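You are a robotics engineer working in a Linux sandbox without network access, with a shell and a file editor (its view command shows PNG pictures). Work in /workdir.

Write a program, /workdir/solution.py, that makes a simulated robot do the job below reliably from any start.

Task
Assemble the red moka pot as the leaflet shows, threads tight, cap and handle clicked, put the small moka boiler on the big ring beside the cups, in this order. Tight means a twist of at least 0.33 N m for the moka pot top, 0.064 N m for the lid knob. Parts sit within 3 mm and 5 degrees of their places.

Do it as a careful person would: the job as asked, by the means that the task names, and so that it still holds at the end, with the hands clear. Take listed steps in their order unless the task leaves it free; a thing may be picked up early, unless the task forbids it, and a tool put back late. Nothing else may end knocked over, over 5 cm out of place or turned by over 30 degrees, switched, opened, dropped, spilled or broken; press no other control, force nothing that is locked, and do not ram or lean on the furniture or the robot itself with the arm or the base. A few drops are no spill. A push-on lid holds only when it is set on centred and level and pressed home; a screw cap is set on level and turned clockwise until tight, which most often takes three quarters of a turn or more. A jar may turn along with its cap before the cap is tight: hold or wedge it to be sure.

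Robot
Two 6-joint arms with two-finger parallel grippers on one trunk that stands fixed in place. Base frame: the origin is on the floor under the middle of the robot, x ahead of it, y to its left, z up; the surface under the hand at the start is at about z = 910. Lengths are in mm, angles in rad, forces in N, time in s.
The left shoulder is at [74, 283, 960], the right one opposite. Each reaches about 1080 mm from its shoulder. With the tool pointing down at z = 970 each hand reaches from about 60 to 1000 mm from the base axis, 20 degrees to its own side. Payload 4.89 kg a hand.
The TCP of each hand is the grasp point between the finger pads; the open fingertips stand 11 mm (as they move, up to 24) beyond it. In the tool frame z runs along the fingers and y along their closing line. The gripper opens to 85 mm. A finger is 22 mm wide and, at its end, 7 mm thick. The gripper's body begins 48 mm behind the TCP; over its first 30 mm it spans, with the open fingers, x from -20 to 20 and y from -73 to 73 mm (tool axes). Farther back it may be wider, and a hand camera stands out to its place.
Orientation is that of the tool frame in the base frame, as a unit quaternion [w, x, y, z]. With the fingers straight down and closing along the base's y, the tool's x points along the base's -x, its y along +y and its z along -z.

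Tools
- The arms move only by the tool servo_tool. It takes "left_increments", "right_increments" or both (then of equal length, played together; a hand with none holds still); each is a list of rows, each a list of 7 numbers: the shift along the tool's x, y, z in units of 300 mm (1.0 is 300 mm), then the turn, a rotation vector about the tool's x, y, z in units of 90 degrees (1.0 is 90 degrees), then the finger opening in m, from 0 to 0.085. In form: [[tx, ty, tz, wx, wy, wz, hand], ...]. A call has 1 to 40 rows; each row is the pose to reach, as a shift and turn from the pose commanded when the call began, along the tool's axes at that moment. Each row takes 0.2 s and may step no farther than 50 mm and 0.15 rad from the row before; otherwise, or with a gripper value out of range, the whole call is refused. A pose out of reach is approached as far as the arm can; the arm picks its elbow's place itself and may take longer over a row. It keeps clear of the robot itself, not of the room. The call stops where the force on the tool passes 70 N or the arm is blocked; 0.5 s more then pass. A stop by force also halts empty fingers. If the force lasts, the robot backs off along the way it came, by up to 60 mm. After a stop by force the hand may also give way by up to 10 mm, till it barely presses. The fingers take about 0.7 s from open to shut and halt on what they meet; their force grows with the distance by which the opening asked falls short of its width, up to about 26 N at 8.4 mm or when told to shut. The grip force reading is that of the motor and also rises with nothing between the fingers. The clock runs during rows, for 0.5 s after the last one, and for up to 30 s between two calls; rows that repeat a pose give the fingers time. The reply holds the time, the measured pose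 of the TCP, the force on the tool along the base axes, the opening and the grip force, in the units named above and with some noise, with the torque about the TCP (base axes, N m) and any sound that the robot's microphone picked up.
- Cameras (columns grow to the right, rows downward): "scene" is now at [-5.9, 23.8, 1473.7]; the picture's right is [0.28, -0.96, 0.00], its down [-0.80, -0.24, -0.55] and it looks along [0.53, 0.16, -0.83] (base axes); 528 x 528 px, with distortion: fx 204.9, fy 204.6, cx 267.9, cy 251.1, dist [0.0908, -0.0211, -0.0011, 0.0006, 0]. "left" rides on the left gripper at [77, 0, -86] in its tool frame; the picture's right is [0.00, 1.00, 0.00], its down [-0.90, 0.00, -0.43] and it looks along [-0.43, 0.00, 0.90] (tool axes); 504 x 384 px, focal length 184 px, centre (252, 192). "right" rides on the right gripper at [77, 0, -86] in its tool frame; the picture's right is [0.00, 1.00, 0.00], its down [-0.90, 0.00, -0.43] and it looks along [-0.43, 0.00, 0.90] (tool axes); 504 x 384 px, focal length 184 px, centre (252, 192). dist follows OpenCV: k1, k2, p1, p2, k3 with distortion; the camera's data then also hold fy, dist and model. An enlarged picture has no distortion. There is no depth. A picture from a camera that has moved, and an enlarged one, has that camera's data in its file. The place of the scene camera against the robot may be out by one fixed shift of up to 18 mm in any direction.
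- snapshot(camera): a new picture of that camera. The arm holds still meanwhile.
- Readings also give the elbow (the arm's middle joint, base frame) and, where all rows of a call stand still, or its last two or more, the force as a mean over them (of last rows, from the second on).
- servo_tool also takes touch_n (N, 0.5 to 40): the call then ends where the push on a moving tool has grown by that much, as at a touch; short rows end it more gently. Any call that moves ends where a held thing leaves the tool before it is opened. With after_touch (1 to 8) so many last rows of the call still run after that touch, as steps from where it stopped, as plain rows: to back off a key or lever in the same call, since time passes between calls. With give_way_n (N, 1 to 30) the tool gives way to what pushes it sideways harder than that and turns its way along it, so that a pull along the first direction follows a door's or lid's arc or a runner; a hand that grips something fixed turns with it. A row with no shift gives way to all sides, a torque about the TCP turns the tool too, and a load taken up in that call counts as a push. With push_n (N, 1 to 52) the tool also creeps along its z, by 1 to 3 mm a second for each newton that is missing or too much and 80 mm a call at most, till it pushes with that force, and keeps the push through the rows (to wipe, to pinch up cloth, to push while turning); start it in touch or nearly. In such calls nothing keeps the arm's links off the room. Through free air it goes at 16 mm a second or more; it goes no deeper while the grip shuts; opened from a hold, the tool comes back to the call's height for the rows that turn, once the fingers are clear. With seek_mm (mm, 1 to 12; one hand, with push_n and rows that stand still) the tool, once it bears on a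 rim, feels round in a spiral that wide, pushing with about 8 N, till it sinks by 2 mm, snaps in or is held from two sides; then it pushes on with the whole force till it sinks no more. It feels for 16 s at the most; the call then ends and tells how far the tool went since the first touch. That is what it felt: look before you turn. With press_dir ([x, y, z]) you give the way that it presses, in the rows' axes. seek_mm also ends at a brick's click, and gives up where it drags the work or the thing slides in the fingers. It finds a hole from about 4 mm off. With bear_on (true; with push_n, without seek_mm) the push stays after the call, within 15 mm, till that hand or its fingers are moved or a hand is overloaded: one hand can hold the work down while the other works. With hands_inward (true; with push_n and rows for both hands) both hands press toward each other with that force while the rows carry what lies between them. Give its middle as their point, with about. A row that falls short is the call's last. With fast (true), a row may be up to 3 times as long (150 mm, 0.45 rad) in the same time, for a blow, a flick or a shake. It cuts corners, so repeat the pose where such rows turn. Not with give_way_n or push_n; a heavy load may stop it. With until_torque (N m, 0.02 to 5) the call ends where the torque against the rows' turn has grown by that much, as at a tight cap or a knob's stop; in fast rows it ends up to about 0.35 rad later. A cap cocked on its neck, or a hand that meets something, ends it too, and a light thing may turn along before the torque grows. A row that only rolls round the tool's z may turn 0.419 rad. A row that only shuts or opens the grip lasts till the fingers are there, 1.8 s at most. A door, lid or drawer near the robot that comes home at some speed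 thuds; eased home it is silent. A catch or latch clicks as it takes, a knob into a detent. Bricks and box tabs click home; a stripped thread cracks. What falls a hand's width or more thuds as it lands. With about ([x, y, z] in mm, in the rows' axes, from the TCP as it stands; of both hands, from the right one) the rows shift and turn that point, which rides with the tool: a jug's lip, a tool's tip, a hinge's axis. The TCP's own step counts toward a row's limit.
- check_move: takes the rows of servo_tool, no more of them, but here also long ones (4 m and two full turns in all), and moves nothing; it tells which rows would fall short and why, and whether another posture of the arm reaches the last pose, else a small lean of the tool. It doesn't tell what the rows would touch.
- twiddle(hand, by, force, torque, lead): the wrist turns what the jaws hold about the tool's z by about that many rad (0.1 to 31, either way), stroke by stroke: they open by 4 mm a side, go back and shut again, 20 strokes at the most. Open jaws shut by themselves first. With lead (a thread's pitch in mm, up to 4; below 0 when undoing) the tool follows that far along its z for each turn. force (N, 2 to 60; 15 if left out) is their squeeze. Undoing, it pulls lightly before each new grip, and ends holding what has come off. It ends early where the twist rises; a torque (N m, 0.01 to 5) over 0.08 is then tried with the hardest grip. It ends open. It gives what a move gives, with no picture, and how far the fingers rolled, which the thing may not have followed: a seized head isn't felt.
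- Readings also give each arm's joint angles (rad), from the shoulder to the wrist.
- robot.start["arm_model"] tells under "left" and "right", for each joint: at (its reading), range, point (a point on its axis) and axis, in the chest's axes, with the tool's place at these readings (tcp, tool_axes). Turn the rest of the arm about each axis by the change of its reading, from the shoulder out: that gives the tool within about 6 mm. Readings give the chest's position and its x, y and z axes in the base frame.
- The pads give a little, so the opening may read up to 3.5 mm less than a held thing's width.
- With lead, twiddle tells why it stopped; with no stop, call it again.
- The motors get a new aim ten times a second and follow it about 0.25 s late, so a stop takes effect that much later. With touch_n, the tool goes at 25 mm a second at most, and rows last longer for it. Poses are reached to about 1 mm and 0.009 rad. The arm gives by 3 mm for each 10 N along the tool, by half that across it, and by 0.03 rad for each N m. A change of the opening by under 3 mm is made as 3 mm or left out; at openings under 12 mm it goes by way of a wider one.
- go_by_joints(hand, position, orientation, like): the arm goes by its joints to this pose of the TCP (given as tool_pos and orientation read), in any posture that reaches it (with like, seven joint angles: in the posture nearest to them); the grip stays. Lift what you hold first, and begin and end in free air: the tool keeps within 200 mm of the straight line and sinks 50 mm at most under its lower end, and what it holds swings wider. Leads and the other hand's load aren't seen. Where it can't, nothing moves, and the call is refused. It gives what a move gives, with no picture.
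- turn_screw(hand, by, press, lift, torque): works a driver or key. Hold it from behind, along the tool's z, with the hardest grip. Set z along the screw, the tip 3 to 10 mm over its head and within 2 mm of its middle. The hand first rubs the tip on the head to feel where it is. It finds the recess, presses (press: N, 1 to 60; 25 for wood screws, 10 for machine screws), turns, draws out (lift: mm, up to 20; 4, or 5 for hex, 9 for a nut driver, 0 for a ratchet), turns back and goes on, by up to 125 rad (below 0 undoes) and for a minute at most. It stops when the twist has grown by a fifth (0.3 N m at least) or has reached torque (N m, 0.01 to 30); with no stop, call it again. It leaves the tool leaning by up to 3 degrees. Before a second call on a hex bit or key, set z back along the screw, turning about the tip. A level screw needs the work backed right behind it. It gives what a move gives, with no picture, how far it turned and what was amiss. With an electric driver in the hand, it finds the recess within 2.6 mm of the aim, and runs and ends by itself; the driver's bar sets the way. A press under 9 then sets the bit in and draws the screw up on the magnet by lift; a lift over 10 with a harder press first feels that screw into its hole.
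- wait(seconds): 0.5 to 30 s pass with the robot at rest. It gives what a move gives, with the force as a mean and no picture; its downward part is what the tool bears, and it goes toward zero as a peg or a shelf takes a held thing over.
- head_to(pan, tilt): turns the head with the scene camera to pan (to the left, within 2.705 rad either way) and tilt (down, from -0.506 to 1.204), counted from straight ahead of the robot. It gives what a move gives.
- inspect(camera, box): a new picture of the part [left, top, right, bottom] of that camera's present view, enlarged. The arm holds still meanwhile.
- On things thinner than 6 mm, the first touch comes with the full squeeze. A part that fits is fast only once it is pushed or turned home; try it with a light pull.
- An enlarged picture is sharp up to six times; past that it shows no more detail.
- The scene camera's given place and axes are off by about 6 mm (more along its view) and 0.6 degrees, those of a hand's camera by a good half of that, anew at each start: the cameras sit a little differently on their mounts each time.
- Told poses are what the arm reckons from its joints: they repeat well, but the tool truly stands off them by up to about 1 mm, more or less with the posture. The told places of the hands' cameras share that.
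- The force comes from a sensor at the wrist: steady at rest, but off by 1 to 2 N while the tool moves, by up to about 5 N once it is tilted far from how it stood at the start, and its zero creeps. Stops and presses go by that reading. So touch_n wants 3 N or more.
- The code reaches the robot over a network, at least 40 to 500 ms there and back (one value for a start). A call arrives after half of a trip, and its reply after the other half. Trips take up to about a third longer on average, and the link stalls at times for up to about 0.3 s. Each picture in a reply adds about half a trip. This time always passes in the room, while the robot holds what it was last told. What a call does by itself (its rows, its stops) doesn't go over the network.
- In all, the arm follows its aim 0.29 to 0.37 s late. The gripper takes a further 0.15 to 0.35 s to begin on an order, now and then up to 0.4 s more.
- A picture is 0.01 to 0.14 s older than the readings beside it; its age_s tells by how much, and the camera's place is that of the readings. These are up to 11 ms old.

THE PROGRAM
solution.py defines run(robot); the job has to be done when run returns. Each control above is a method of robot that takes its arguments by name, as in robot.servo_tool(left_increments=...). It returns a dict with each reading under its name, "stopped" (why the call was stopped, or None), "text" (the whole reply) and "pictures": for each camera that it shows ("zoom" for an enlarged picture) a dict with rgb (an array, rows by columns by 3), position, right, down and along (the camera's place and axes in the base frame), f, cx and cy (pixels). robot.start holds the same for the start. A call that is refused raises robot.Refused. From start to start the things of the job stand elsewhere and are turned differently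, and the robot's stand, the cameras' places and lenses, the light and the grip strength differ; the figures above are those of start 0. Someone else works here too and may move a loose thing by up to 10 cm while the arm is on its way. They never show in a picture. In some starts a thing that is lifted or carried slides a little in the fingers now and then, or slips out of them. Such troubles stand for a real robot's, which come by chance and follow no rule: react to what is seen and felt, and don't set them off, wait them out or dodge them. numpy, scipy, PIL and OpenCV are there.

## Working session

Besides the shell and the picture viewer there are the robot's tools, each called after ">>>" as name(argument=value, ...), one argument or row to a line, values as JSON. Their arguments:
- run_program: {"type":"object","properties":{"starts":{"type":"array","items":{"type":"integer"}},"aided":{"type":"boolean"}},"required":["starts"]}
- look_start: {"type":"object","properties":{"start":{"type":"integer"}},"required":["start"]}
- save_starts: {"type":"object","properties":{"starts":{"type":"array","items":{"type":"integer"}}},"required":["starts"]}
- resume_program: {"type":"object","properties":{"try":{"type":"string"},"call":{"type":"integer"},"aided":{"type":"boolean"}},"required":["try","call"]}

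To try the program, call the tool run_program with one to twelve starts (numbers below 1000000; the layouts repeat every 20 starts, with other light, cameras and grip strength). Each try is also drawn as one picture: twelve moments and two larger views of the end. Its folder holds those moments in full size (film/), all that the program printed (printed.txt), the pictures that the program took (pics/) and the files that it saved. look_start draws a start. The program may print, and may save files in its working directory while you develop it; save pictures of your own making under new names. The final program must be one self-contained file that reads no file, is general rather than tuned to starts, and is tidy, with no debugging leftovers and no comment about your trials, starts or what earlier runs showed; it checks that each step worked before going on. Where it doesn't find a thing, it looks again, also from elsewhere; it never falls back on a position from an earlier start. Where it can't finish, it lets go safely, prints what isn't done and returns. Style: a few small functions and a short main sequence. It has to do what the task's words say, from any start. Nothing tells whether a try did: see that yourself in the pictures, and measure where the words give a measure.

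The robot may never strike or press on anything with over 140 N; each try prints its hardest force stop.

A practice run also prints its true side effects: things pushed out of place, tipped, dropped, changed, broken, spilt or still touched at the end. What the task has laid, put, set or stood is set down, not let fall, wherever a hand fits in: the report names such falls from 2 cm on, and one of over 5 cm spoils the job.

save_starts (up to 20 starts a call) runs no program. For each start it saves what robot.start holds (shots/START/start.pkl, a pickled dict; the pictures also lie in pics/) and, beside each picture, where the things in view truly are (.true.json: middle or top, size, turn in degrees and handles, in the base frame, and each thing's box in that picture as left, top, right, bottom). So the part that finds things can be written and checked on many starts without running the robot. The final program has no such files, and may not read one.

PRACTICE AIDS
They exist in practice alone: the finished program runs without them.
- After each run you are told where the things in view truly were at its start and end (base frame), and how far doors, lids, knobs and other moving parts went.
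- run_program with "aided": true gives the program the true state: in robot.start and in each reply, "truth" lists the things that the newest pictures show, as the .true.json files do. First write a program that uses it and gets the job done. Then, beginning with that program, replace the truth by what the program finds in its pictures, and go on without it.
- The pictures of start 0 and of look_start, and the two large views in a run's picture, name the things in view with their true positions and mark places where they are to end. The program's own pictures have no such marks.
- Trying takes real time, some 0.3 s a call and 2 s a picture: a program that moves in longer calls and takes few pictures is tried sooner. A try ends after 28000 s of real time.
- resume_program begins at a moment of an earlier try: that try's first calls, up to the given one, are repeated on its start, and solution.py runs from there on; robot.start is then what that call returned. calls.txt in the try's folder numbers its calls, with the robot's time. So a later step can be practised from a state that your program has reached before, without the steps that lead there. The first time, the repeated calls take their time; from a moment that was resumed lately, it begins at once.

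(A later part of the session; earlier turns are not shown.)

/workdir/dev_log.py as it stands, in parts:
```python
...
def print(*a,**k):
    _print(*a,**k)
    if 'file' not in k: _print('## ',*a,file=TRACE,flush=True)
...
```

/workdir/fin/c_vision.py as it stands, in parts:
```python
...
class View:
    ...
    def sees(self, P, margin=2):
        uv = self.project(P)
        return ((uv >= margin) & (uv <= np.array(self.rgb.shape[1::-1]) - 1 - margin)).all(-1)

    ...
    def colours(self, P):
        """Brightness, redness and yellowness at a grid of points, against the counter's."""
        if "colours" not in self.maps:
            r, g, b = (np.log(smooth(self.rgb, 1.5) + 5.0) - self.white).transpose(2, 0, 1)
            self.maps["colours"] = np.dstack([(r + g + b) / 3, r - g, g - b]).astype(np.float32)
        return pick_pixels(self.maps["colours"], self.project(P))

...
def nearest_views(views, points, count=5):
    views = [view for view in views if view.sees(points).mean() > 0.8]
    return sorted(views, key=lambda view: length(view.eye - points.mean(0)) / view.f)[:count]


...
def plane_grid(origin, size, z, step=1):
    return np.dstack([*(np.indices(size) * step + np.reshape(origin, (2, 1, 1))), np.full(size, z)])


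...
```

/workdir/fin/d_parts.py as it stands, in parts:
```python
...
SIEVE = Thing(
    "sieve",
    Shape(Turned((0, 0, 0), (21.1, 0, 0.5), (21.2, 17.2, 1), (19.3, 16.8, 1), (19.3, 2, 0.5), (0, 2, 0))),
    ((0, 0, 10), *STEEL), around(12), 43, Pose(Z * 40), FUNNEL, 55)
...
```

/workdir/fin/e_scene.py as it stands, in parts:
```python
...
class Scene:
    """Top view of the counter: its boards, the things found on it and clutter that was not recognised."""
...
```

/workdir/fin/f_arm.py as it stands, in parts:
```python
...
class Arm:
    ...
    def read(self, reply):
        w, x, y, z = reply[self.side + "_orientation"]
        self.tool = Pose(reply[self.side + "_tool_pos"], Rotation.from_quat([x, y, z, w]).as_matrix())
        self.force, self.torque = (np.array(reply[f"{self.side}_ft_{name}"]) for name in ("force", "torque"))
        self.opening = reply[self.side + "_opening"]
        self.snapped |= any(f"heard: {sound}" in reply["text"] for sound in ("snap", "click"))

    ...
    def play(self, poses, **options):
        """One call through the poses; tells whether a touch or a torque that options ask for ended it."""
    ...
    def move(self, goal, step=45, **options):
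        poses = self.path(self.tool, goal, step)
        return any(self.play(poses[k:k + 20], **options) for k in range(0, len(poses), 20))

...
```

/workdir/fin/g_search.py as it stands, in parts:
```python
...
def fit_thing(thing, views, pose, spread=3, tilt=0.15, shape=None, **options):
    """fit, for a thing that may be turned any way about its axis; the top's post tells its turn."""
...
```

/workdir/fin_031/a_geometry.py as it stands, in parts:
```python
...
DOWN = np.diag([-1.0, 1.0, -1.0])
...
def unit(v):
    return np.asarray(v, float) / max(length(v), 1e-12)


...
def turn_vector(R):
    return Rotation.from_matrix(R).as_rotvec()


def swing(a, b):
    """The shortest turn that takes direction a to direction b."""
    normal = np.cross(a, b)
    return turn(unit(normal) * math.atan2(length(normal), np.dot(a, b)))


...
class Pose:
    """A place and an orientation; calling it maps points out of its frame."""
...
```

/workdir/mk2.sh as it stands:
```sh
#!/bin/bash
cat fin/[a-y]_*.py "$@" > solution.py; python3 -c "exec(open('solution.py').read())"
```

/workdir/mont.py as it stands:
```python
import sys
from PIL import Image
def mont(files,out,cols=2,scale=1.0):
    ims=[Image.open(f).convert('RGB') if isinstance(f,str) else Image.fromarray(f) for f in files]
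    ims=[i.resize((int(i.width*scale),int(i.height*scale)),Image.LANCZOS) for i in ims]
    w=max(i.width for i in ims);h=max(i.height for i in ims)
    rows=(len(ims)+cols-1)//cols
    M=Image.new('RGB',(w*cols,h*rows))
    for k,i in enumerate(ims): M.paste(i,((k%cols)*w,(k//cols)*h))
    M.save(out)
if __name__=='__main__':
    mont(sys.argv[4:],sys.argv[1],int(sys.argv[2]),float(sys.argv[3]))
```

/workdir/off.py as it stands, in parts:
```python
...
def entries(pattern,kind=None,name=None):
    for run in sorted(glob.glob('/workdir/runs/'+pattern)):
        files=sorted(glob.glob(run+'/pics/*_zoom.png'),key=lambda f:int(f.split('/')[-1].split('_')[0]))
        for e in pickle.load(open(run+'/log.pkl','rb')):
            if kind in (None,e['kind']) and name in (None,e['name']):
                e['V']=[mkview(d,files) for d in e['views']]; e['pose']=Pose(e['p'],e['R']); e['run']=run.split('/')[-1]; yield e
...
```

>>> run_program(
  starts=[0],
  aided=true,
)

```text
start 0: the program ran to its end; ended at 243 s after 153 calls; force stops 0; side effects: none; picture: runs/033_start0/film.png
truly, at the start (base frame, mm): small moka boiler middle [510.0, 81.0, 939.0], turned -110.0 degrees; moka pot funnel middle [510.0, 247.0, 944.0], turned -165.0 degrees; sieve insert middle [381.0, 521.0, 918.0], turned 60.0 degrees; coffee pad middle [558.0, 404.0, 921.0], turned -91.0 degrees; rubber gasket middle [406.0, 381.0, 929.0], turned -90.0 degrees; filter disc middle [406.0, 281.0, 928.0], turned -90.0 degrees; moka pot lid middle [520.0, -54.0, 930.0], turned -67.0 degrees; moka pot top middle [371.0, 111.0, 950.0], turned -161.0 degrees; splash cap middle [378.0, -41.0, 926.0], turned 20.0 degrees; moka pot handle middle [406.0, -89.0, 926.0], turned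 -86.0 degrees; lid knob middle [458.0, -157.0, 928.0], turned -13.0 degrees; big ring beside the cups top [745.0, -195.0, 912.0], turned -90.0 degrees; long beech board middle [451.0, 331.0, 924.0], turned -90.0 degrees; saucer middle [680.0, 260.0, 918.0], turned -90.0 degrees; short beech board middle [459.0, -99.0, 914.0], turned -86.0 degrees; saucer middle [700.0, 400.0, 918.0], turned -90.0 degrees
truly, at the end (base frame, mm): small moka boiler middle [509.0, 81.0, 939.0], turned -110.0 degrees; moka pot funnel middle [511.0, 81.0, 944.0], turned -153.0 degrees; sieve insert middle [381.0, 521.0, 918.0], turned 60.0 degrees; coffee pad middle [558.0, 404.0, 921.0], turned -91.0 degrees; rubber gasket middle [406.0, 381.0, 929.0], turned -90.0 degrees; filter disc middle [406.0, 281.0, 928.0], turned -90.0 degrees; moka pot lid middle [520.0, -54.0, 930.0], turned -67.0 degrees; moka pot top middle [371.0, 111.0, 950.0], turned -161.0 degrees; splash cap middle [378.0, -41.0, 926.0], turned 20.0 degrees; moka pot handle middle [406.0, -89.0, 926.0], turned -86.0 degrees; lid knob middle [458.0, -157.0, 928.0], turned -13.0 degrees; big ring beside the cups top [745.0, -195.0, 912.0], turned -90.0 degrees; short beech board middle [459.0, -99.0, 914.0], turned -86.0 degrees; espresso cup middle [645.0, 80.0, 938.0], turned 150.0 degrees; espresso cup middle [750.0, 70.0, 938.0], turned 110.0 degrees; long beech board middle [451.0, 331.0, 924.0], turned -90.0 degrees
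truly, parts that move: espresso maker lid turns from 0 (shut) to 108 (open) degrees: -0 at the start, -0 to -0 on the way, -0 at the end; swing-top jar lid turns from 0 (shut) to 192 (open) degrees: 192 at the start, 192 to 192 on the way, 192 at the end; front left ring knob turns from 0 (shut) to 285 (open) degrees: 0 at the start, 0 to 0 on the way, 0 at the end; rear left ring knob turns from 0 (shut) to 285 (open) degrees: 0 at the start, 0 to 0 on the way, 0 at the end; kitchen scale tare button slides from 0 (shut) to 2 (open) mm: -0 at the start, -0 to -0 on the way, -0 at the end; top cutlery unit drawer slides from 0 (shut) to 475 (open) mm: 0 at the start, 0 to 0 on the way, 0 at the end
the fingers do not close on the thing as they should; trying again
the funnel was not where it had been seen; trying again
the sieve is out of reach; trying again
the sieve is out of reach; trying again
the sieve is out of reach; trying again
the sieve is out of reach; trying again
the sieve is out of reach; trying again
the sieve is out of reach; trying again
the sieve is out of reach; trying again
the sieve is out of reach; trying again
Traceback (most recent call last):
  File "solution.py", line 1409, in run
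    try: _run(Spy(robot))
         ~~~~^^^^^^^^^^^^
  File "solution.py", line 1337, in run
    job.persist(job.install, part)
    ~~~~~~~~~~~^^^^^^^^^^^^^^^^^^^
  File "solution.py", line 1012, in persist
    raise Trouble(problem)
<run_path>.Trouble: the sieve is out of reach

real 401 cpu 146
```

```bash
cd /workdir; cut -c1-230 runs/033_start0/trace.txt | sed -n '70,260p'
```

```text
70 97.8 l 6  [479.8, -130.3, 1230.8] F [0.2, -0.5, 0.6] T [0.06, 0.02, 0.0] g 85.0 0.0 J6 0.726 
71 98.9 l 1  [480.7, -130.0, 1230.2] F [-0.3, -0.1, 0.2] T [-0.01, -0.05, -0.01] g 85.0 0.0 J6 0.723 
72 inspect left 21
  # find boiler (array([508.8,  79.6, 909. ]), 2) true [510.0, 81.0] foot 910.0 tilt 0 yaw -110.0
  # find funnel (array([508.2, 246.4, 916.6]), 0) true [510.0, 247.0] foot 918.0 tilt 0 yaw -165.0
  # find sieve None true [381.0, 521.0] foot 909.5 tilt 0 yaw 60.0
  # find coffee pad (array([554.2, 403.2, 913.4]), 18) true [558.0, 404.0] foot 914.5 tilt 18 yaw -91.0
  # find gasket (array([404.6, 380. , 925.7]), 0) true [406.0, 381.0] foot 926.0 tilt 0 yaw -90.0
  # find filter disc (array([404.3, 280.4, 924.7]), 2) true [406.0, 281.0] foot 925.5 tilt 0 yaw -90.0
  # find top (array([374.2, 112.4, 909.9]), 0) true [371.0, 111.0] foot 909.5 tilt 0 yaw -161.0
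  # find cap (array([375.8, -40.5, 916.8]), 2) true [378.0, -41.0] foot 918.0 tilt 0 yaw 20.0
  # find handle (array([417.7, -76.4, 925.3]), 91) true [406.0, -89.0] foot 896.5 tilt 90 yaw -86.0
  # find lid (array([518.9, -53.4, 916.7]), 1) true [520.0, -54.0] foot 918.0 tilt 0 yaw -67.0
  # find knob (array([ 457. , -157.6,  917.1]), 2) true [458.0, -157.0] foot 917.5 tilt 0 yaw -13.0
  # find cup (array([651. ,  73.8, 910.2]), 2) 
  # find cup (array([750.6,  59.1, 910.6]), 2) 
  # find took 67
  # find sieve (array([ 678.1, -122.8,  933.8]), 92) true [381.0, 521.0] foot 909.5 tilt 0 yaw 60.0
  # find took 39
  # > install funnel real 232 cpu 125
  # > take funnel real 232 cpu 125
73 131.7 l 9  [567.8, 169.0, 1029.1] F [-0.1, -0.4, 0.0] T [0.05, -0.02, 0.01] g 66.3 0.0 J6 0.211 
74 132.8 l 1  [564.8, 168.4, 1027.9] F [0.2, -0.1, 0.3] T [0.01, 0.03, 0.0] g 66.3 0.0 J6 0.225 
75 inspect left 22
76 134.7 l 4  [565.1, 324.0, 1028.1] F [-0.1, -0.3, 0.1] T [0.06, -0.01, 0.0] g 66.3 0.0 J6 -0.073 
77 135.7 l 1  [565.1, 324.0, 1028.1] F [-0.2, -0.6, 0.0] T [0.09, -0.03, 0.0] g 66.3 0.0 J6 -0.072 
78 inspect left 23
  # locate funnel 0.62 at [508.9 246.4 916.7] d [ 0.7 -0.1  0. ] rot [ 0.1 -0.2 -0. ] tilt 0.2 yaw -0 true [510.0, 247.0] foot 918.0 tilt 0 yaw -165.0
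79 137.9 l 3  [509.6, 246.9, 1035.0] F [-0.5, 0.1, -0.1] T [-0.02, -0.06, 0.0] g 66.3 0.0 J6 0.08 
80 138.9 l 1  [508.7, 246.4, 1035.1] F [-0.3, -0.3, -0.3] T [0.05, -0.03, 0.0] g 66.3 0.1 J6 0.091 
81 inspect left 24
  # locate funnel 0.55 at [508.8 246.4 916.6] d [-0.1  0.  -0. ] rot [ 0.  0. -0.] tilt 0.2 yaw -0 true [510.0, 247.0] foot 918.0 tilt 0 yaw -165.0
82 140.4 l 1  [509.3, 245.7, 1020.3] F [0.1, -0.2, -0.5] T [0.03, 0.03, 0.01] g 66.3 0.0 J6 0.087 
83 141.5 l 1  [509.1, 246.8, 1020.3] F [-0.2, 0.1, 0.0] T [-0.01, -0.03, 0.01] g 66.3 0.0 J6 0.086 
84 142.5 l 1  [509.4, 246.2, 1020.1] F [-0.5, -0.2, 0.0] T [0.02, -0.07, 0.0] g 66.3 0.0 J6 0.087 
85 144.6 l 6 touch_n=4 [509.6, 245.9, 993.4] F [-0.9, -0.2, 0.0] T [0.02, -0.13, 0.0] g 66.3 0.1 J6 0.087 
86 146.4 l 5 touch_n=4 [509.4, 246.0, 984.7] F [-0.4, -0.1, -0.1] T [0.02, -0.06, 0.01] g 66.3 0.0 J6 0.087 
87 147.9 l 1  [509.4, 246.0, 984.6] F [-0.2, 0.0, 0.1] T [0.01, -0.02, 0.0] g 44.5 0.0 J6 0.087 
88 149.5 l 1  [509.4, 246.0, 984.6] F [-0.3, 0.0, 0.1] T [0.0, -0.05, 0.02] g 66.3 0.0 J6 0.087 
##  the fingers do not close on the thing as they should; trying again
89 151.1 l 4  [509.7, 246.2, 1029.6] F [-0.2, -0.2, -1.5] T [0.03, -0.02, -0.01] g 66.3 0.1 J6 0.087 
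  # > install funnel real 275 cpu 126
  # > take funnel real 275 cpu 126
90 153.7 l 6  [603.6, 261.0, 1028.8] F [0.2, 0.2, -0.2] T [-0.05, 0.04, -0.01] g 66.3 0.1 J6 -0.738 
91 154.8 l 1  [603.7, 261.2, 1028.0] F [0.0, 0.0, -0.7] T [0.0, 0.0, -0.01] g 66.3 0.1 J6 -0.74 
92 inspect left 25
93 156.8 l 4  [494.8, 151.7, 1029.1] F [0.3, 0.3, -0.2] T [-0.04, 0.05, 0.0] g 66.3 0.0 J6 -0.501 
94 157.9 l 1  [494.8, 151.7, 1029.1] F [0.2, 0.7, -0.4] T [-0.09, 0.03, -0.01] g 66.3 0.1 J6 -0.492 
95 inspect left 26
  # locate funnel 0.01 at [513.9 246.1 914.1] d [ 5.1 -0.3 -2.5] rot [ -5.5 -10.4   0.1] tilt 11.6 yaw 1 true [503.0, 366.0] foot 910.0 tilt 55 yaw -166.0
  # locate funnel 0.03 at [517.6 262.8 916.3] d [ 8.8 16.4 -0.3] rot [19.6  5.7  1. ] tilt 20.6 yaw 2 true [503.0, 366.0] foot 910.0 tilt 55 yaw -166.0
  # > look_for funnel left real 283 cpu 127
96 160.6 l 6  [586.9, 295.0, 1170.6] F [0.0, -0.1, -0.8] T [0.0, -0.01, 0.01] g 66.3 0.0 J6 -0.014 
97 161.6 l 1  [589.1, 295.9, 1169.3] F [0.0, 0.1, -0.4] T [-0.02, 0.0, 0.0] g 66.3 0.1 J6 -0.024 
98 inspect left 27
99 163.3 l 3  [489.0, 295.1, 1169.8] F [-0.7, -0.1, -0.2] T [0.02, -0.09, -0.01] g 66.3 0.0 J6 -0.023 
100 164.4 l 1  [488.8, 296.1, 1170.1] F [-0.2, 0.1, -0.7] T [-0.01, -0.02, 0.0] g 66.3 0.2 J6 -0.019 
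101 inspect left 28
102 166.0 l 3  [489.5, 197.1, 1170.9] F [-0.8, 0.3, -0.2] T [-0.06, -0.09, -0.01] g 66.3 0.0 J6 0.199 
103 167.1 l 1  [489.2, 197.3, 1169.8] F [-0.4, 0.2, -0.8] T [-0.03, -0.06, 0.0] g 66.3 0.1 J6 0.19 
104 inspect left 29
105 168.7 l 3  [588.8, 196.6, 1169.4] F [-0.3, -0.1, -0.2] T [0.01, -0.05, 0.0] g 66.3 0.0 J6 0.166 
106 169.8 l 1  [588.5, 197.3, 1170.4] F [-0.8, -0.2, -0.5] T [0.02, -0.11, 0.0] g 66.3 0.1 J6 0.166 
107 inspect left 30
  # find funnel (array([499.4, 387.2, 919.2]), 56) true [503.0, 366.0] foot 910.0 tilt 55 yaw -166.0
  # find took 16
##  the funnel was not where it had been seen; trying again
  # > install funnel real 315 cpu 143
  # > take funnel real 315 cpu 143
108 189.9 l 12  [634.9, 224.8, 1031.3] F [1.1, -1.7, -0.8] T [0.3, 0.11, 0.12] g 66.3 0.1 J6 -0.897 
109 190.9 l 1  [634.9, 224.8, 1031.2] F [0.1, -1.4, -0.4] T [0.22, 0.0, 0.03] g 66.3 0.0 J6 -0.908 
110 inspect left 31
111 193.2 l 6  [401.3, 193.5, 1020.3] F [1.3, -1.1, -0.5] T [0.22, 0.13, 0.16] g 66.3 0.0 J6 -0.654 
112 194.2 l 1  [401.5, 193.3, 1020.5] F [1.2, -1.6, -0.6] T [0.29, 0.11, 0.14] g 66.3 0.0 J6 -0.66 
113 inspect left 32
  # locate funnel 0.63 at [499.8 387.1 920. ] d [ 0.5 -0.1  0.8] rot [-0.6 -0.2 -0.2] tilt 55.1 yaw -1 true [503.0, 366.0] foot 910.0 tilt 55 yaw -166.0
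114 195.8 l 1  [401.3, 193.2, 1025.8] F [0.8, -0.9, -0.8] T [0.23, 0.08, 0.09] g 66.3 0.0 J6 -0.66 
115 197.4 l 4  [511.0, 299.0, 1025.7] F [0.9, -1.1, -1.2] T [0.28, 0.1, 0.09] g 66.3 0.0 J6 -1.201 
116 198.5 l 1  [510.9, 298.6, 995.9] F [1.1, -1.5, -1.0] T [0.3, 0.1, 0.12] g 66.3 0.0 J6 -1.208 
117 199.5 l 1  [509.8, 298.4, 995.7] F [0.8, -1.3, -0.9] T [0.27, 0.1, 0.1] g 66.3 0.1 J6 -1.199 
118 inspect left 33
  # locate funnel 0.61 at [499.9 387.1 920. ] d [ 0.1 -0.   0. ] rot [ 0. -0. -0.] tilt 55.1 yaw -1 true [503.0, 366.0] foot 910.0 tilt 55 yaw -166.0
119 201.0 l 1  [509.7, 309.2, 986.1] F [0.9, -1.6, -0.6] T [0.28, 0.07, 0.1] g 66.3 0.1 J6 -1.234 
120 202.0 l 1  [509.6, 309.2, 986.1] F [1.0, -2.0, -0.5] T [0.3, 0.08, 0.1] g 66.3 0.1 J6 -1.236 
121 203.1 l 1  [509.0, 307.9, 985.2] F [1.1, -1.6, -0.2] T [0.23, 0.12, 0.12] g 66.3 0.0 J6 -1.223 
122 204.1 l 1  [508.6, 309.2, 986.2] F [1.3, -1.2, 0.4] T [0.13, 0.11, 0.12] g 66.3 0.1 J6 -1.225 
123 206.1 l 6 touch_n=4 [506.2, 328.2, 966.6] F [1.1, -1.4, -0.8] T [0.27, 0.11, 0.12] g 66.3 0.2 J6 -1.265 
124 207.8 l 4 touch_n=4 [505.6, 334.0, 961.1] F [1.6, -1.4, -0.8] T [0.28, 0.15, 0.17] g 66.3 0.2 J6 -1.278 
125 209.2 l 1  [505.6, 333.9, 961.4] F [1.5, -1.4, -0.3] T [0.29, 0.17, 0.16] g 53.8 22.7 J6 -1.278 
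126 210.6 l 3  [505.5, 333.7, 976.1] F [1.3, -1.5, -1.5] T [0.34, 0.14, 0.12] g 53.8 23.5 J6 -1.278 
  # > put_in left funnel real 352 cpu 144
127 inspect left 34
  # check_hold funnel 0.49 at [499.7 387.7 933.9] d [0.  0.3 1.2] rot [-0.6  0.3  0.2] tilt 55.2 yaw -2 true [503.0, 366.0] foot 924.0 tilt 55 yaw -167.0
  # check_hold funnel 0.49 at [499.7 387.7 933.9] d [0.  0.3 1.2] rot [-0.6  0.3  0.6] tilt 55.2 yaw -2 true [503.0, 366.0] foot 924.0 tilt 55 yaw -167.0
128 212.6 l 2  [505.9, 333.6, 1051.2] F [1.0, -1.5, -1.5] T [0.33, 0.11, 0.1] g 53.8 23.3 J6 -1.278 
129 214.9 l 7  [422.6, 49.0, 1077.4] F [0.1, 0.3, -0.9] T [-0.07, 0.03, 0.0] g 53.8 23.3 J6 -1.119 
130 215.9 l 1  [425.1, 48.6, 1077.3] F [-0.9, 0.4, -0.2] T [-0.07, -0.12, 0.03] g 53.8 23.3 J6 -1.114 
131 inspect left 35
132 217.8 l 4  [600.0, 47.5, 1074.1] F [-0.8, -0.2, 0.3] T [0.02, -0.13, 0.03] g 53.8 23.6 J6 -1.237 
133 218.9 l 1  [599.5, 48.6, 1075.0] F [-0.6, 0.5, 0.0] T [-0.07, -0.08, 0.01] g 53.8 22.6 J6 -1.239 
134 inspect left 36
  # locate boiler 0.56 at [510.   79.8 908.7] d [ 1.2  0.1 -0.3] rot [ 1.1 -1.7  0. ] tilt 0.2 yaw -0 true [510.0, 81.0] foot 910.0 tilt 0 yaw -110.0
  # seat_of boiler 0.56 at [510.2  79.9 908.7] d [0.2 0.1 0. ] rot [0. 0. 0.] tilt 0.0 yaw -0 true [510.0, 81.0] foot 910.0 tilt 0 yaw -110.0
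135 220.8 l 3  [511.1, 84.3, 1063.5] F [-0.5, 0.3, -0.1] T [-0.04, -0.09, 0.02] g 53.8 22.6 J6 -1.246 
136 221.9 l 1  [510.6, 82.8, 1048.4] F [-0.4, 0.2, -0.3] T [-0.04, -0.05, 0.02] g 53.8 23.1 J6 -1.251 
137 inspect left 37
  # check_hold funnel 0.61 at [510.   79.1 980. ] d [ 0.  -0.  -0.3] rot [ 0.1 -0.1 -0. ] tilt 0.1 yaw -0 true [511.0, 80.0] foot 982.0 tilt 0 yaw -154.0
  # check_hold funnel 0.61 at [510.   79.1 980. ] d [ 0.  -0.  -0.3] rot [ 0.1 -0.1 -0. ] tilt 0.1 yaw -0 true [511.0, 80.0] foot 982.0 tilt 0 yaw -154.0
138 224.3 l 6  [511.0, 84.1, 1008.5] F [-1.0, 0.1, 0.0] T [-0.01, -0.13, 0.04] g 53.8 23.0 J6 -1.246 
139 225.4 l 1  [510.3, 83.7, 1008.4] F [-0.9, 0.1, -0.2] T [-0.03, -0.12, 0.04] g 53.8 23.5 J6 -1.244 
140 226.4 l 1  [511.3, 83.0, 1008.2] F [-0.7, 0.6, 0.2] T [-0.09, -0.1, 0.04] g 53.8 23.0 J6 -1.244 
141 227.4 l 1  [510.7, 84.2, 1008.4] F [-0.8, 0.4, -0.6] T [-0.08, -0.1, 0.04] g 53.8 23.3 J6 -1.246 
142 230.9 l 14 touch_n=4 [511.3, 84.0, 986.9] F [0.3, 0.8, -0.1] T [-0.09, -0.04, 0.0] g 53.8 22.7 J6 -1.244 stopped in row 14 (left hand): the force on the tool changed by as much as was asked; the commanded pose now lies on the 
  # release funnel foot [510.6  80.3 918.5] tilt 0.1
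143 232.3 l 1  [510.3, 83.6, 987.3] F [-0.4, 0.0, -0.6] T [-0.01, -0.05, 0.02] g 61.2 0.1 J6 -1.244 
144 233.5 l 2  [511.2, 88.1, 1008.8] F [-1.1, 0.6, -0.6] T [-0.1, -0.16, 0.04] g 61.2 0.0 J6 -1.253 
  # > sits funnel left  real 389 cpu 145
145 234.6 l 1  [510.6, 88.0, 1023.0] F [0.1, 0.5, -0.5] T [-0.09, 0.02, -0.01] g 61.2 0.0 J6 -1.253 
146 236.0 l 3  [588.0, 23.1, 1044.0] F [-0.3, 0.7, -0.3] T [-0.09, -0.05, 0.0] g 61.2 0.1 J6 -1.127 
147 237.1 l 1  [588.0, 24.2, 1044.7] F [-0.4, 0.4, -0.7] T [-0.06, -0.06, 0.01] g 61.2 0.0 J6 -1.127 
148 inspect left 38
149 239.0 l 4  [432.7, 22.9, 1044.7] F [0.4, 0.2, 0.2] T [-0.03, 0.07, 0.01] g 61.2 0.0 J6 -1.0 
150 240.0 l 1  [433.1, 22.8, 1043.8] F [0.4, 0.0, 0.2] T [0.0, 0.06, 0.01] g 61.2 0.0 J6 -1.0 
151 inspect left 39
  # sits funnel 0.55 at [509.8  80.9 916.3] d [-0.2  1.2 -0.4] rot [0.4 0.3 0. ] tilt 0.4 yaw -0 true [511.0, 81.0] foot 918.0 tilt 0 yaw -153.0
  # > install sieve real 398 cpu 146
  # > take sieve real 398 cpu 146
##  the sieve is out of reach; trying again
152 241.9 l 3  [432.6, 23.4, 1089.0] F [0.0, 0.9, -0.8] T [-0.13, -0.01, -0.01] g 61.2 0.3 J6 -1.0 
  # > install sieve real 399 cpu 146
  # > take sieve real 399 cpu 146
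##  the sieve is out of reach; trying again
153 243.4 l 3  [432.6, 23.3, 1133.7] F [-0.6, -0.2, -0.4] T [0.04, -0.08, 0.01] g 61.2 0.1 J6 -1.0 
  # > install sieve real 401 cpu 146
  # > take sieve real 401 cpu 146
##  the sieve is out of reach; trying again
  # > install sieve real 401 cpu 146
  # > take sieve real 401 cpu 146
##  the sieve is out of reach; trying again
  # > install sieve real 401 cpu 146
  # > take sieve real 401 cpu 146
##  the sieve is out of reach; trying again
  # > install sieve real 401 cpu 146
  # > take sieve real 401 cpu 146
##  the sieve is out of reach; trying again
  # > install sieve real 401 cpu 146
  # > take sieve real 401 cpu 146
##  the sieve is out of reach; trying again
  # > install sieve real 401 cpu 146
  # > take sieve real 401 cpu 146
##  the sieve is out of reach; trying again
##  Traceback (most recent call last):
  File "solution.py", line 1409, in run
    try: _run(Spy(robot))
         ~~~~^^^^^^^^^^^^
  File "solution.py", line 1337, in run
    job.persist(job.install, part)
    ~~~~~~~~~~~^^^^^^^^^^^^^^^^^^^
  File "solution.py", line 1012, in persist
    raise Trouble(problem)
<run_path>.Trouble: the sieve is out of reach

##  real 401 cpu 146
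```

```bash
cd /workdir; export OMP_NUM_THREADS=1 OPENBLAS_NUM_THREADS=1; cat > dev_x1.py <<'EOF'
np.set_printoptions(precision=2, suppress=True, linewidth=200)
def run(robot):
    scene=Scene(); L=Arm(robot,'left',scene)
    L.move(Pose([520,80,1010],DOWN)); L.play([L.tool]); p0=L.tool.p.copy(); c=np.zeros(3)
    def step(d,**k):
        d=np.array(d,float); c[:]+=d; off=DOWN.T@d; v=turn_vector(swing(Z,unit(off+242*Z)))/(math.pi/2)
        r=robot.servo_tool(left_increments=[[*(off/300),*v,.085]],**k); L.read(r)
        print(c,'err',L.tool.p-p0-c,(turn_vector(L.tool.R@DOWN.T)*1000).round(0),r['left_joint angles'])
    for d in ([0,.3,0],[0,-.3,0],[.3,0,0],[-.3,0,0]): [step(d) for _ in range(5)]
    L.asked=0; L.move(Pose([600,170,960],DOWN))
    r=robot.servo_tool(left_increments=[[0,0,k*3/300,0,0,0,0] for k in range(1,20)],touch_n=4); print(r['text'])
    r=robot.servo_tool(left_increments=[[0,0,0,0,0,0,0] for k in range(4)],push_n=20); print(r['text'][-700:])
    r=robot.servo_tool(left_increments=[[0,0,0,0,0,0,0] for k in range(4)]); print(r['text'][-700:])
    r=robot.servo_tool(left_increments=[[0,0,-.1,0,0,0,0] for k in range(4)]); print(r['left_tool_pos'])
EOF
./mk2.sh dev_x1.py
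cat > t_s.py <<'EOF'
from off import *
e=next(entries('033*','survey')); V=e['V']
p=Pose([381,521,910])
print([i for i,v in enumerate(V) if v.sees(p(SIEVE.shape.corners)).mean()>.8])
for v in nearest_views(V,p(SIEVE.shape.corners)): print(v.colours(p([[[0,0,10]]])))
print(fit_thing(SIEVE,nearest_views(V,p(SIEVE.shape.corners)),p,blur=2,fine=.5,starts=8)[1])
g=plane_grid((260,-450),(35,55),930,20)
n=sum(v.sees(g,25).astype(int) for v in V)
for row in n[::-1,::-1]: print(''.join('0123456789*'[min(k,10)] for k in row))
EOF
python3 t_s.py
```

```text
[12, 14, 15]
[[[-0.59 -0.01 -0.04]]]
[[[-0.08 -0.02 -0.03]]]
[[[-0.17 -0.01 -0.03]]]
0.41247721593859416
0000000000000000000111111111122222222222222222222211111
0000000000000000000011111111112222222222222222222211111
0000000000000000000011111111112222222222222222222111111
0000000000000000000001111111111222222222222222222111111
0000000011100000000001111111111222222222222222221111111
0000000011111100000000111111111223333333333333332222222
0000000011111111000000111111121243333333333333332222222
0000000011111111111000122233332355554555444444433333222
0000000011111111111111023333332345566655444444433333222
1111111122233333333334454444444457777777644444333333222
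1111111122233333334444445444455556777777655544333332222
1111111122233333555544435445566666777777555554333332222
1112222233334457777777657788888877788999877765554443333
1112222233334456777777679988888877788999877755554433332
1111222233334466777778778888777666766776655444443322222
1111222233333566677776778887777666776776655444433322222
1111122233334566677776678877776666676676654444433222222
222223445555789999***989*****999999**9*9976666655444443
222222455556789999***988*9***899999***99976666655444443
2222224555666799999***999****9***********97777766555544
2222223556666799999***988****9***********87777765555544
22222235566667999999*99889**99*9*********87777765555544
22222234556667899998*988899*99*9*********87777765555444
222222345556668999989888788999*9******88976666644444333
2222223445566689999888887888889989998877765555544444333
2222223445556679998877887788789989997777775555544444333
1111112333444557777666776677668878887677675555544443333
1111112333444457776566675667667878876676675555544443333
1111112333333346665455554556556766666676675555444443333
1111112333333335655455554556556665666666655555444433333
1111112333333334554455444555556655666656654444333322222
1111112333333334543344444555566655566656654444333322222
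1111112222222112332344444555566655566656654433333222222
1111112211111111121233333333466655566655543333333222222
0000000000000000000000011111122211211111221111111111111
```

>>> run_program(
  starts=[0],
  aided=true,
)

```text
start 0: the program ran to its end; ended at 34 s after 27 calls; force stops 0; side effects: none; picture: runs/034_start0/film.png
truly, at the start (base frame, mm): small moka boiler middle [510.0, 81.0, 939.0], turned -110.0 degrees; moka pot funnel middle [510.0, 247.0, 944.0], turned -165.0 degrees; sieve insert middle [381.0, 521.0, 918.0], turned 60.0 degrees; coffee pad middle [558.0, 404.0, 921.0], turned -91.0 degrees; rubber gasket middle [406.0, 381.0, 929.0], turned -90.0 degrees; filter disc middle [406.0, 281.0, 928.0], turned -90.0 degrees; moka pot lid middle [520.0, -54.0, 930.0], turned -67.0 degrees; moka pot top middle [371.0, 111.0, 950.0], turned -161.0 degrees; splash cap middle [378.0, -41.0, 926.0], turned 20.0 degrees; moka pot handle middle [406.0, -89.0, 926.0], turned -86.0 degrees; lid knob middle [458.0, -157.0, 928.0], turned -13.0 degrees; big ring beside the cups top [745.0, -195.0, 912.0], turned -90.0 degrees; long beech board middle [451.0, 331.0, 924.0], turned -90.0 degrees; saucer middle [680.0, 260.0, 918.0], turned -90.0 degrees; short beech board middle [459.0, -99.0, 914.0], turned -86.0 degrees; saucer middle [700.0, 400.0, 918.0], turned -90.0 degrees
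truly, at the end (base frame, mm): small moka boiler middle [510.0, 81.0, 939.0], turned -110.0 degrees; moka pot funnel middle [510.0, 247.0, 944.0], turned -165.0 degrees; sieve insert middle [381.0, 521.0, 918.0], turned 60.0 degrees; coffee pad middle [558.0, 404.0, 921.0], turned -91.0 degrees; rubber gasket middle [406.0, 381.0, 929.0], turned -90.0 degrees; filter disc middle [406.0, 281.0, 928.0], turned -90.0 degrees; moka pot lid middle [520.0, -54.0, 930.0], turned -67.0 degrees; moka pot top middle [371.0, 111.0, 950.0], turned -161.0 degrees; splash cap middle [378.0, -41.0, 926.0], turned 20.0 degrees; moka pot handle middle [406.0, -89.0, 926.0], turned -86.0 degrees; lid knob middle [458.0, -157.0, 928.0], turned -13.0 degrees; big ring beside the cups top [745.0, -195.0, 912.0], turned -90.0 degrees; espresso cup middle [645.0, 80.0, 938.0], turned 150.0 degrees; saucer middle [680.0, 260.0, 918.0], turned -90.0 degrees; teaspoon middle [730.0, 175.0, 917.0], turned 5.0 degrees; espresso cup middle [750.0, 70.0, 938.0], turned 110.0 degrees
truly, parts that move: top cutlery unit drawer slides from 0 (shut) to 475 (open) mm: 0 at the start, 0 to 0 on the way, 0 at the end
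93, 1.89, 1.571, 0.403]
[-0. -0.  0.] err [ 0.1 -0.2  0. ] [2. 2. 2.] [0.4, 0.201, 0.0, 1.693, 1.892, 1.571, 0.403]
clock: 29.2
left_tool_pos: [599.9, 170.2, 933.4]
left_orientation: [0.002, -0.001, 1.0, 0.001]
left_ft_force: [0.0, -0.3, 1.0]
left_ft_torque: [0.03, -0.04, 0.01]
left_opening: 0.0
left_grasp_force: 18.6
left_joint angles: [0.208, 0.325, 0.0, 1.747, 2.073, 1.573, 0.209]
left_elbow: [191.0, 384.9, 1363.0]
right_tool_pos: [380.2, -76.1, 1242.1]
right_orientation: [0.0, 0.0, 1.0, 0.0]
right_ft_force: [-0.5, 0.4, 0.2]
right_ft_torque: [-0.07, -0.08, -0.01]
right_opening: 85.0
right_grasp_force: 0.2
right_joint angles: [0.532, -0.066, 0.0, 1.379, 1.312, 1.571, 0.532]
right_elbow: [32.0, -428.1, 1384.0]
left joints allow a turn about the tool's z of: [3.142, -2.793]
chest position: [-0.1, 0.2, 960.1]
chest axes: [[1.0, 0.0, 0.0], [0.0, 1.0, 0.0], [0.0, 0.0, 1.0]]
head pan, tilt: [0.29, 0.988]
stopped in row 11 (left hand): the force on the tool changed by as much as was asked; the commanded pose now lies on the row's line, as far along as the tool got
06, 0.22, 0.02]
left_opening: 0.0
left_grasp_force: 19.2
left_joint angles: [0.206, 0.325, 0.0, 1.745, 2.072, 1.573, 0.209]
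left_elbow: [192.0, 384.9, 1363.1]
right_tool_pos: [379.8, -76.2, 1242.3]
right_orientation: [0.0, 0.0, 1.0, 0.0]
right_ft_force: [-0.4, 0.2, 0.1]
right_mean force: [-0.38, 0.25, 0.19]
right_ft_torque: [-0.03, -0.06, 0.0]
right_opening: 85.0
right_grasp_force: 0.0
right_joint angles: [0.532, -0.066, 0.0, 1.379, 1.312, 1.571, 0.532]
right_elbow: [32.0, -428.1, 1384.0]
left joints allow a turn about the tool's z of: [3.142, -2.793]
chest position: [-0.5, 0.1, 960.1]
chest axes: [[1.0, 0.0, 0.0005], [0.0, 1.0, 0.0001], [-0.0005, -0.0001, 1.0]]
head pan, tilt: [0.29, 0.988]
08, 0.19, 0.01]
left_opening: 0.0
left_grasp_force: 18.8
left_joint angles: [0.206, 0.325, 0.0, 1.745, 2.072, 1.573, 0.209]
left_elbow: [192.0, 384.9, 1363.1]
right_tool_pos: [379.8, -76.2, 1242.3]
right_orientation: [0.0, 0.0, 1.0, 0.0]
right_ft_force: [-0.4, 0.2, 0.1]
right_mean force: [-0.39, 0.27, 0.19]
right_ft_torque: [-0.04, -0.07, 0.0]
right_opening: 85.0
right_grasp_force: 0.0
right_joint angles: [0.532, -0.066, 0.0, 1.379, 1.312, 1.571, 0.532]
right_elbow: [32.0, -428.1, 1384.0]
left joints allow a turn about the tool's z of: [3.142, -2.793]
chest position: [-0.5, 0.1, 960.1]
chest axes: [[1.0, 0.0, 0.0005], [0.0, 1.0, 0.0001], [-0.0005, -0.0001, 1.0]]
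head pan, tilt: [0.29, 0.988]
[599.9, 170.2, 954.7]
```

```bash
cd /workdir; cat runs/034_start0/printed.txt | grep -v "^right_\|^chest\|^head" | cut -c1-400
```

```text
[0.  0.3 0. ] err [ 0.  -0.3  0. ] [2. 2. 2.] [0.4, 0.201, 0.0, 1.693, 1.892, 1.571, 0.403]
[0.  0.6 0. ] err [ 0.  -0.6  0. ] [2. 2. 2.] [0.4, 0.201, 0.0, 1.693, 1.892, 1.571, 0.403]
[0.  0.9 0. ] err [ 0.  -0.  -0.1] [2. 2. 2.] [0.398, 0.199, 0.0, 1.695, 1.892, 1.571, 0.401]
[0.  1.2 0. ] err [-0.1 -0.3 -0.1] [2. 2. 2.] [0.4, 0.199, 0.0, 1.695, 1.892, 1.571, 0.401]
[0.  1.5 0. ] err [-0.1 -0.6 -0.1] [2. 2. 2.] [0.4, 0.199, 0.0, 1.695, 1.892, 1.571, 0.401]
[0.  1.2 0. ] err [-0.1 -0.3 -0.1] [2. 2. 2.] [0.4, 0.199, 0.0, 1.695, 1.892, 1.571, 0.401]
[0.  0.9 0. ] err [ 0.  -0.  -0.1] [2. 2. 2.] [0.4, 0.199, 0.0, 1.695, 1.892, 1.571, 0.401]
[0.  0.6 0. ] err [ 0.   0.3 -0.1] [2. 2. 2.] [0.4, 0.199, 0.0, 1.695, 1.892, 1.571, 0.401]
[0.  0.3 0. ] err [ 0.  -0.3 -0.1] [2. 2. 2.] [0.4, 0.201, 0.0, 1.693, 1.89, 1.571, 0.403]
[ 0. -0.  0.] err [ 0.   0.  -0.1] [2. 2. 2.] [0.4, 0.201, 0.0, 1.693, 1.892, 1.571, 0.403]
[ 0.3 -0.   0. ] err [-0.3  0.  -0.1] [2. 2. 2.] [0.4, 0.201, 0.0, 1.693, 1.892, 1.571, 0.403]
[ 0.6 -0.   0. ] err [-0.6  0.  -0.1] [2. 2. 2.] [0.4, 0.201, 0.0, 1.693, 1.892, 1.571, 0.403]
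[ 0.9 -0.   0. ] err [ 0.2  0.1 -0.1] [2. 2. 2.] [0.4, 0.202, 0.0, 1.691, 1.89, 1.571, 0.401]
[ 1.2 -0.   0. ] err [-0.1  0.1 -0.1] [2. 2. 2.] [0.4, 0.202, 0.0, 1.691, 1.89, 1.571, 0.401]
[ 1.5 -0.   0. ] err [-0.5  0.  -0.1] [ 4. -8.  2.] [0.401, 0.199, 0.0, 1.696, 1.901, 1.578, 0.403]
[ 1.2 -0.   0. ] err [-0.2  0.1 -0.1] [ 4. -8.  2.] [0.401, 0.199, 0.0, 1.696, 1.901, 1.578, 0.403]
[ 0.9 -0.   0. ] err [ 0.1  0.1 -0.1] [ 4. -8.  2.] [0.401, 0.199, 0.0, 1.696, 1.901, 1.578, 0.403]
[ 0.6 -0.   0. ] err [ 0.4  0.1 -0.1] [ 4. -8.  2.] [0.401, 0.199, 0.0, 1.696, 1.901, 1.578, 0.403]
[ 0.3 -0.   0. ] err [-0.3 -0.2  0. ] [2. 2. 2.] [0.4, 0.201, 0.0, 1.693, 1.89, 1.571, 0.403]
[-0. -0.  0.] err [ 0.1 -0.2  0. ] [2. 2. 2.] [0.4, 0.201, 0.0, 1.693, 1.892, 1.571, 0.403]
clock: 29.2
left_tool_pos: [599.9, 170.2, 933.4]
left_orientation: [0.002, -0.001, 1.0, 0.001]
left_ft_force: [0.0, -0.3, 1.0]
left_ft_torque: [0.03, -0.04, 0.01]
left_opening: 0.0
left_grasp_force: 18.6
left_joint angles: [0.208, 0.325, 0.0, 1.747, 2.073, 1.573, 0.209]
left_elbow: [191.0, 384.9, 1363.0]
left joints allow a turn about the tool's z of: [3.142, -2.793]
stopped in row 11 (left hand): the force on the tool changed by as much as was asked; the commanded pose now lies on the row's line, as far along as the tool got
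06, 0.22, 0.02]
left_opening: 0.0
left_grasp_force: 19.2
left_joint angles: [0.206, 0.325, 0.0, 1.745, 2.072, 1.573, 0.209]
left_elbow: [192.0, 384.9, 1363.1]
left joints allow a turn about the tool's z of: [3.142, -2.793]
08, 0.19, 0.01]
left_opening: 0.0
left_grasp_force: 18.8
left_joint angles: [0.206, 0.325, 0.0, 1.745, 2.072, 1.573, 0.209]
left_elbow: [192.0, 384.9, 1363.1]
left joints allow a turn about the tool's z of: [3.142, -2.793]
[599.9, 170.2, 954.7]
```

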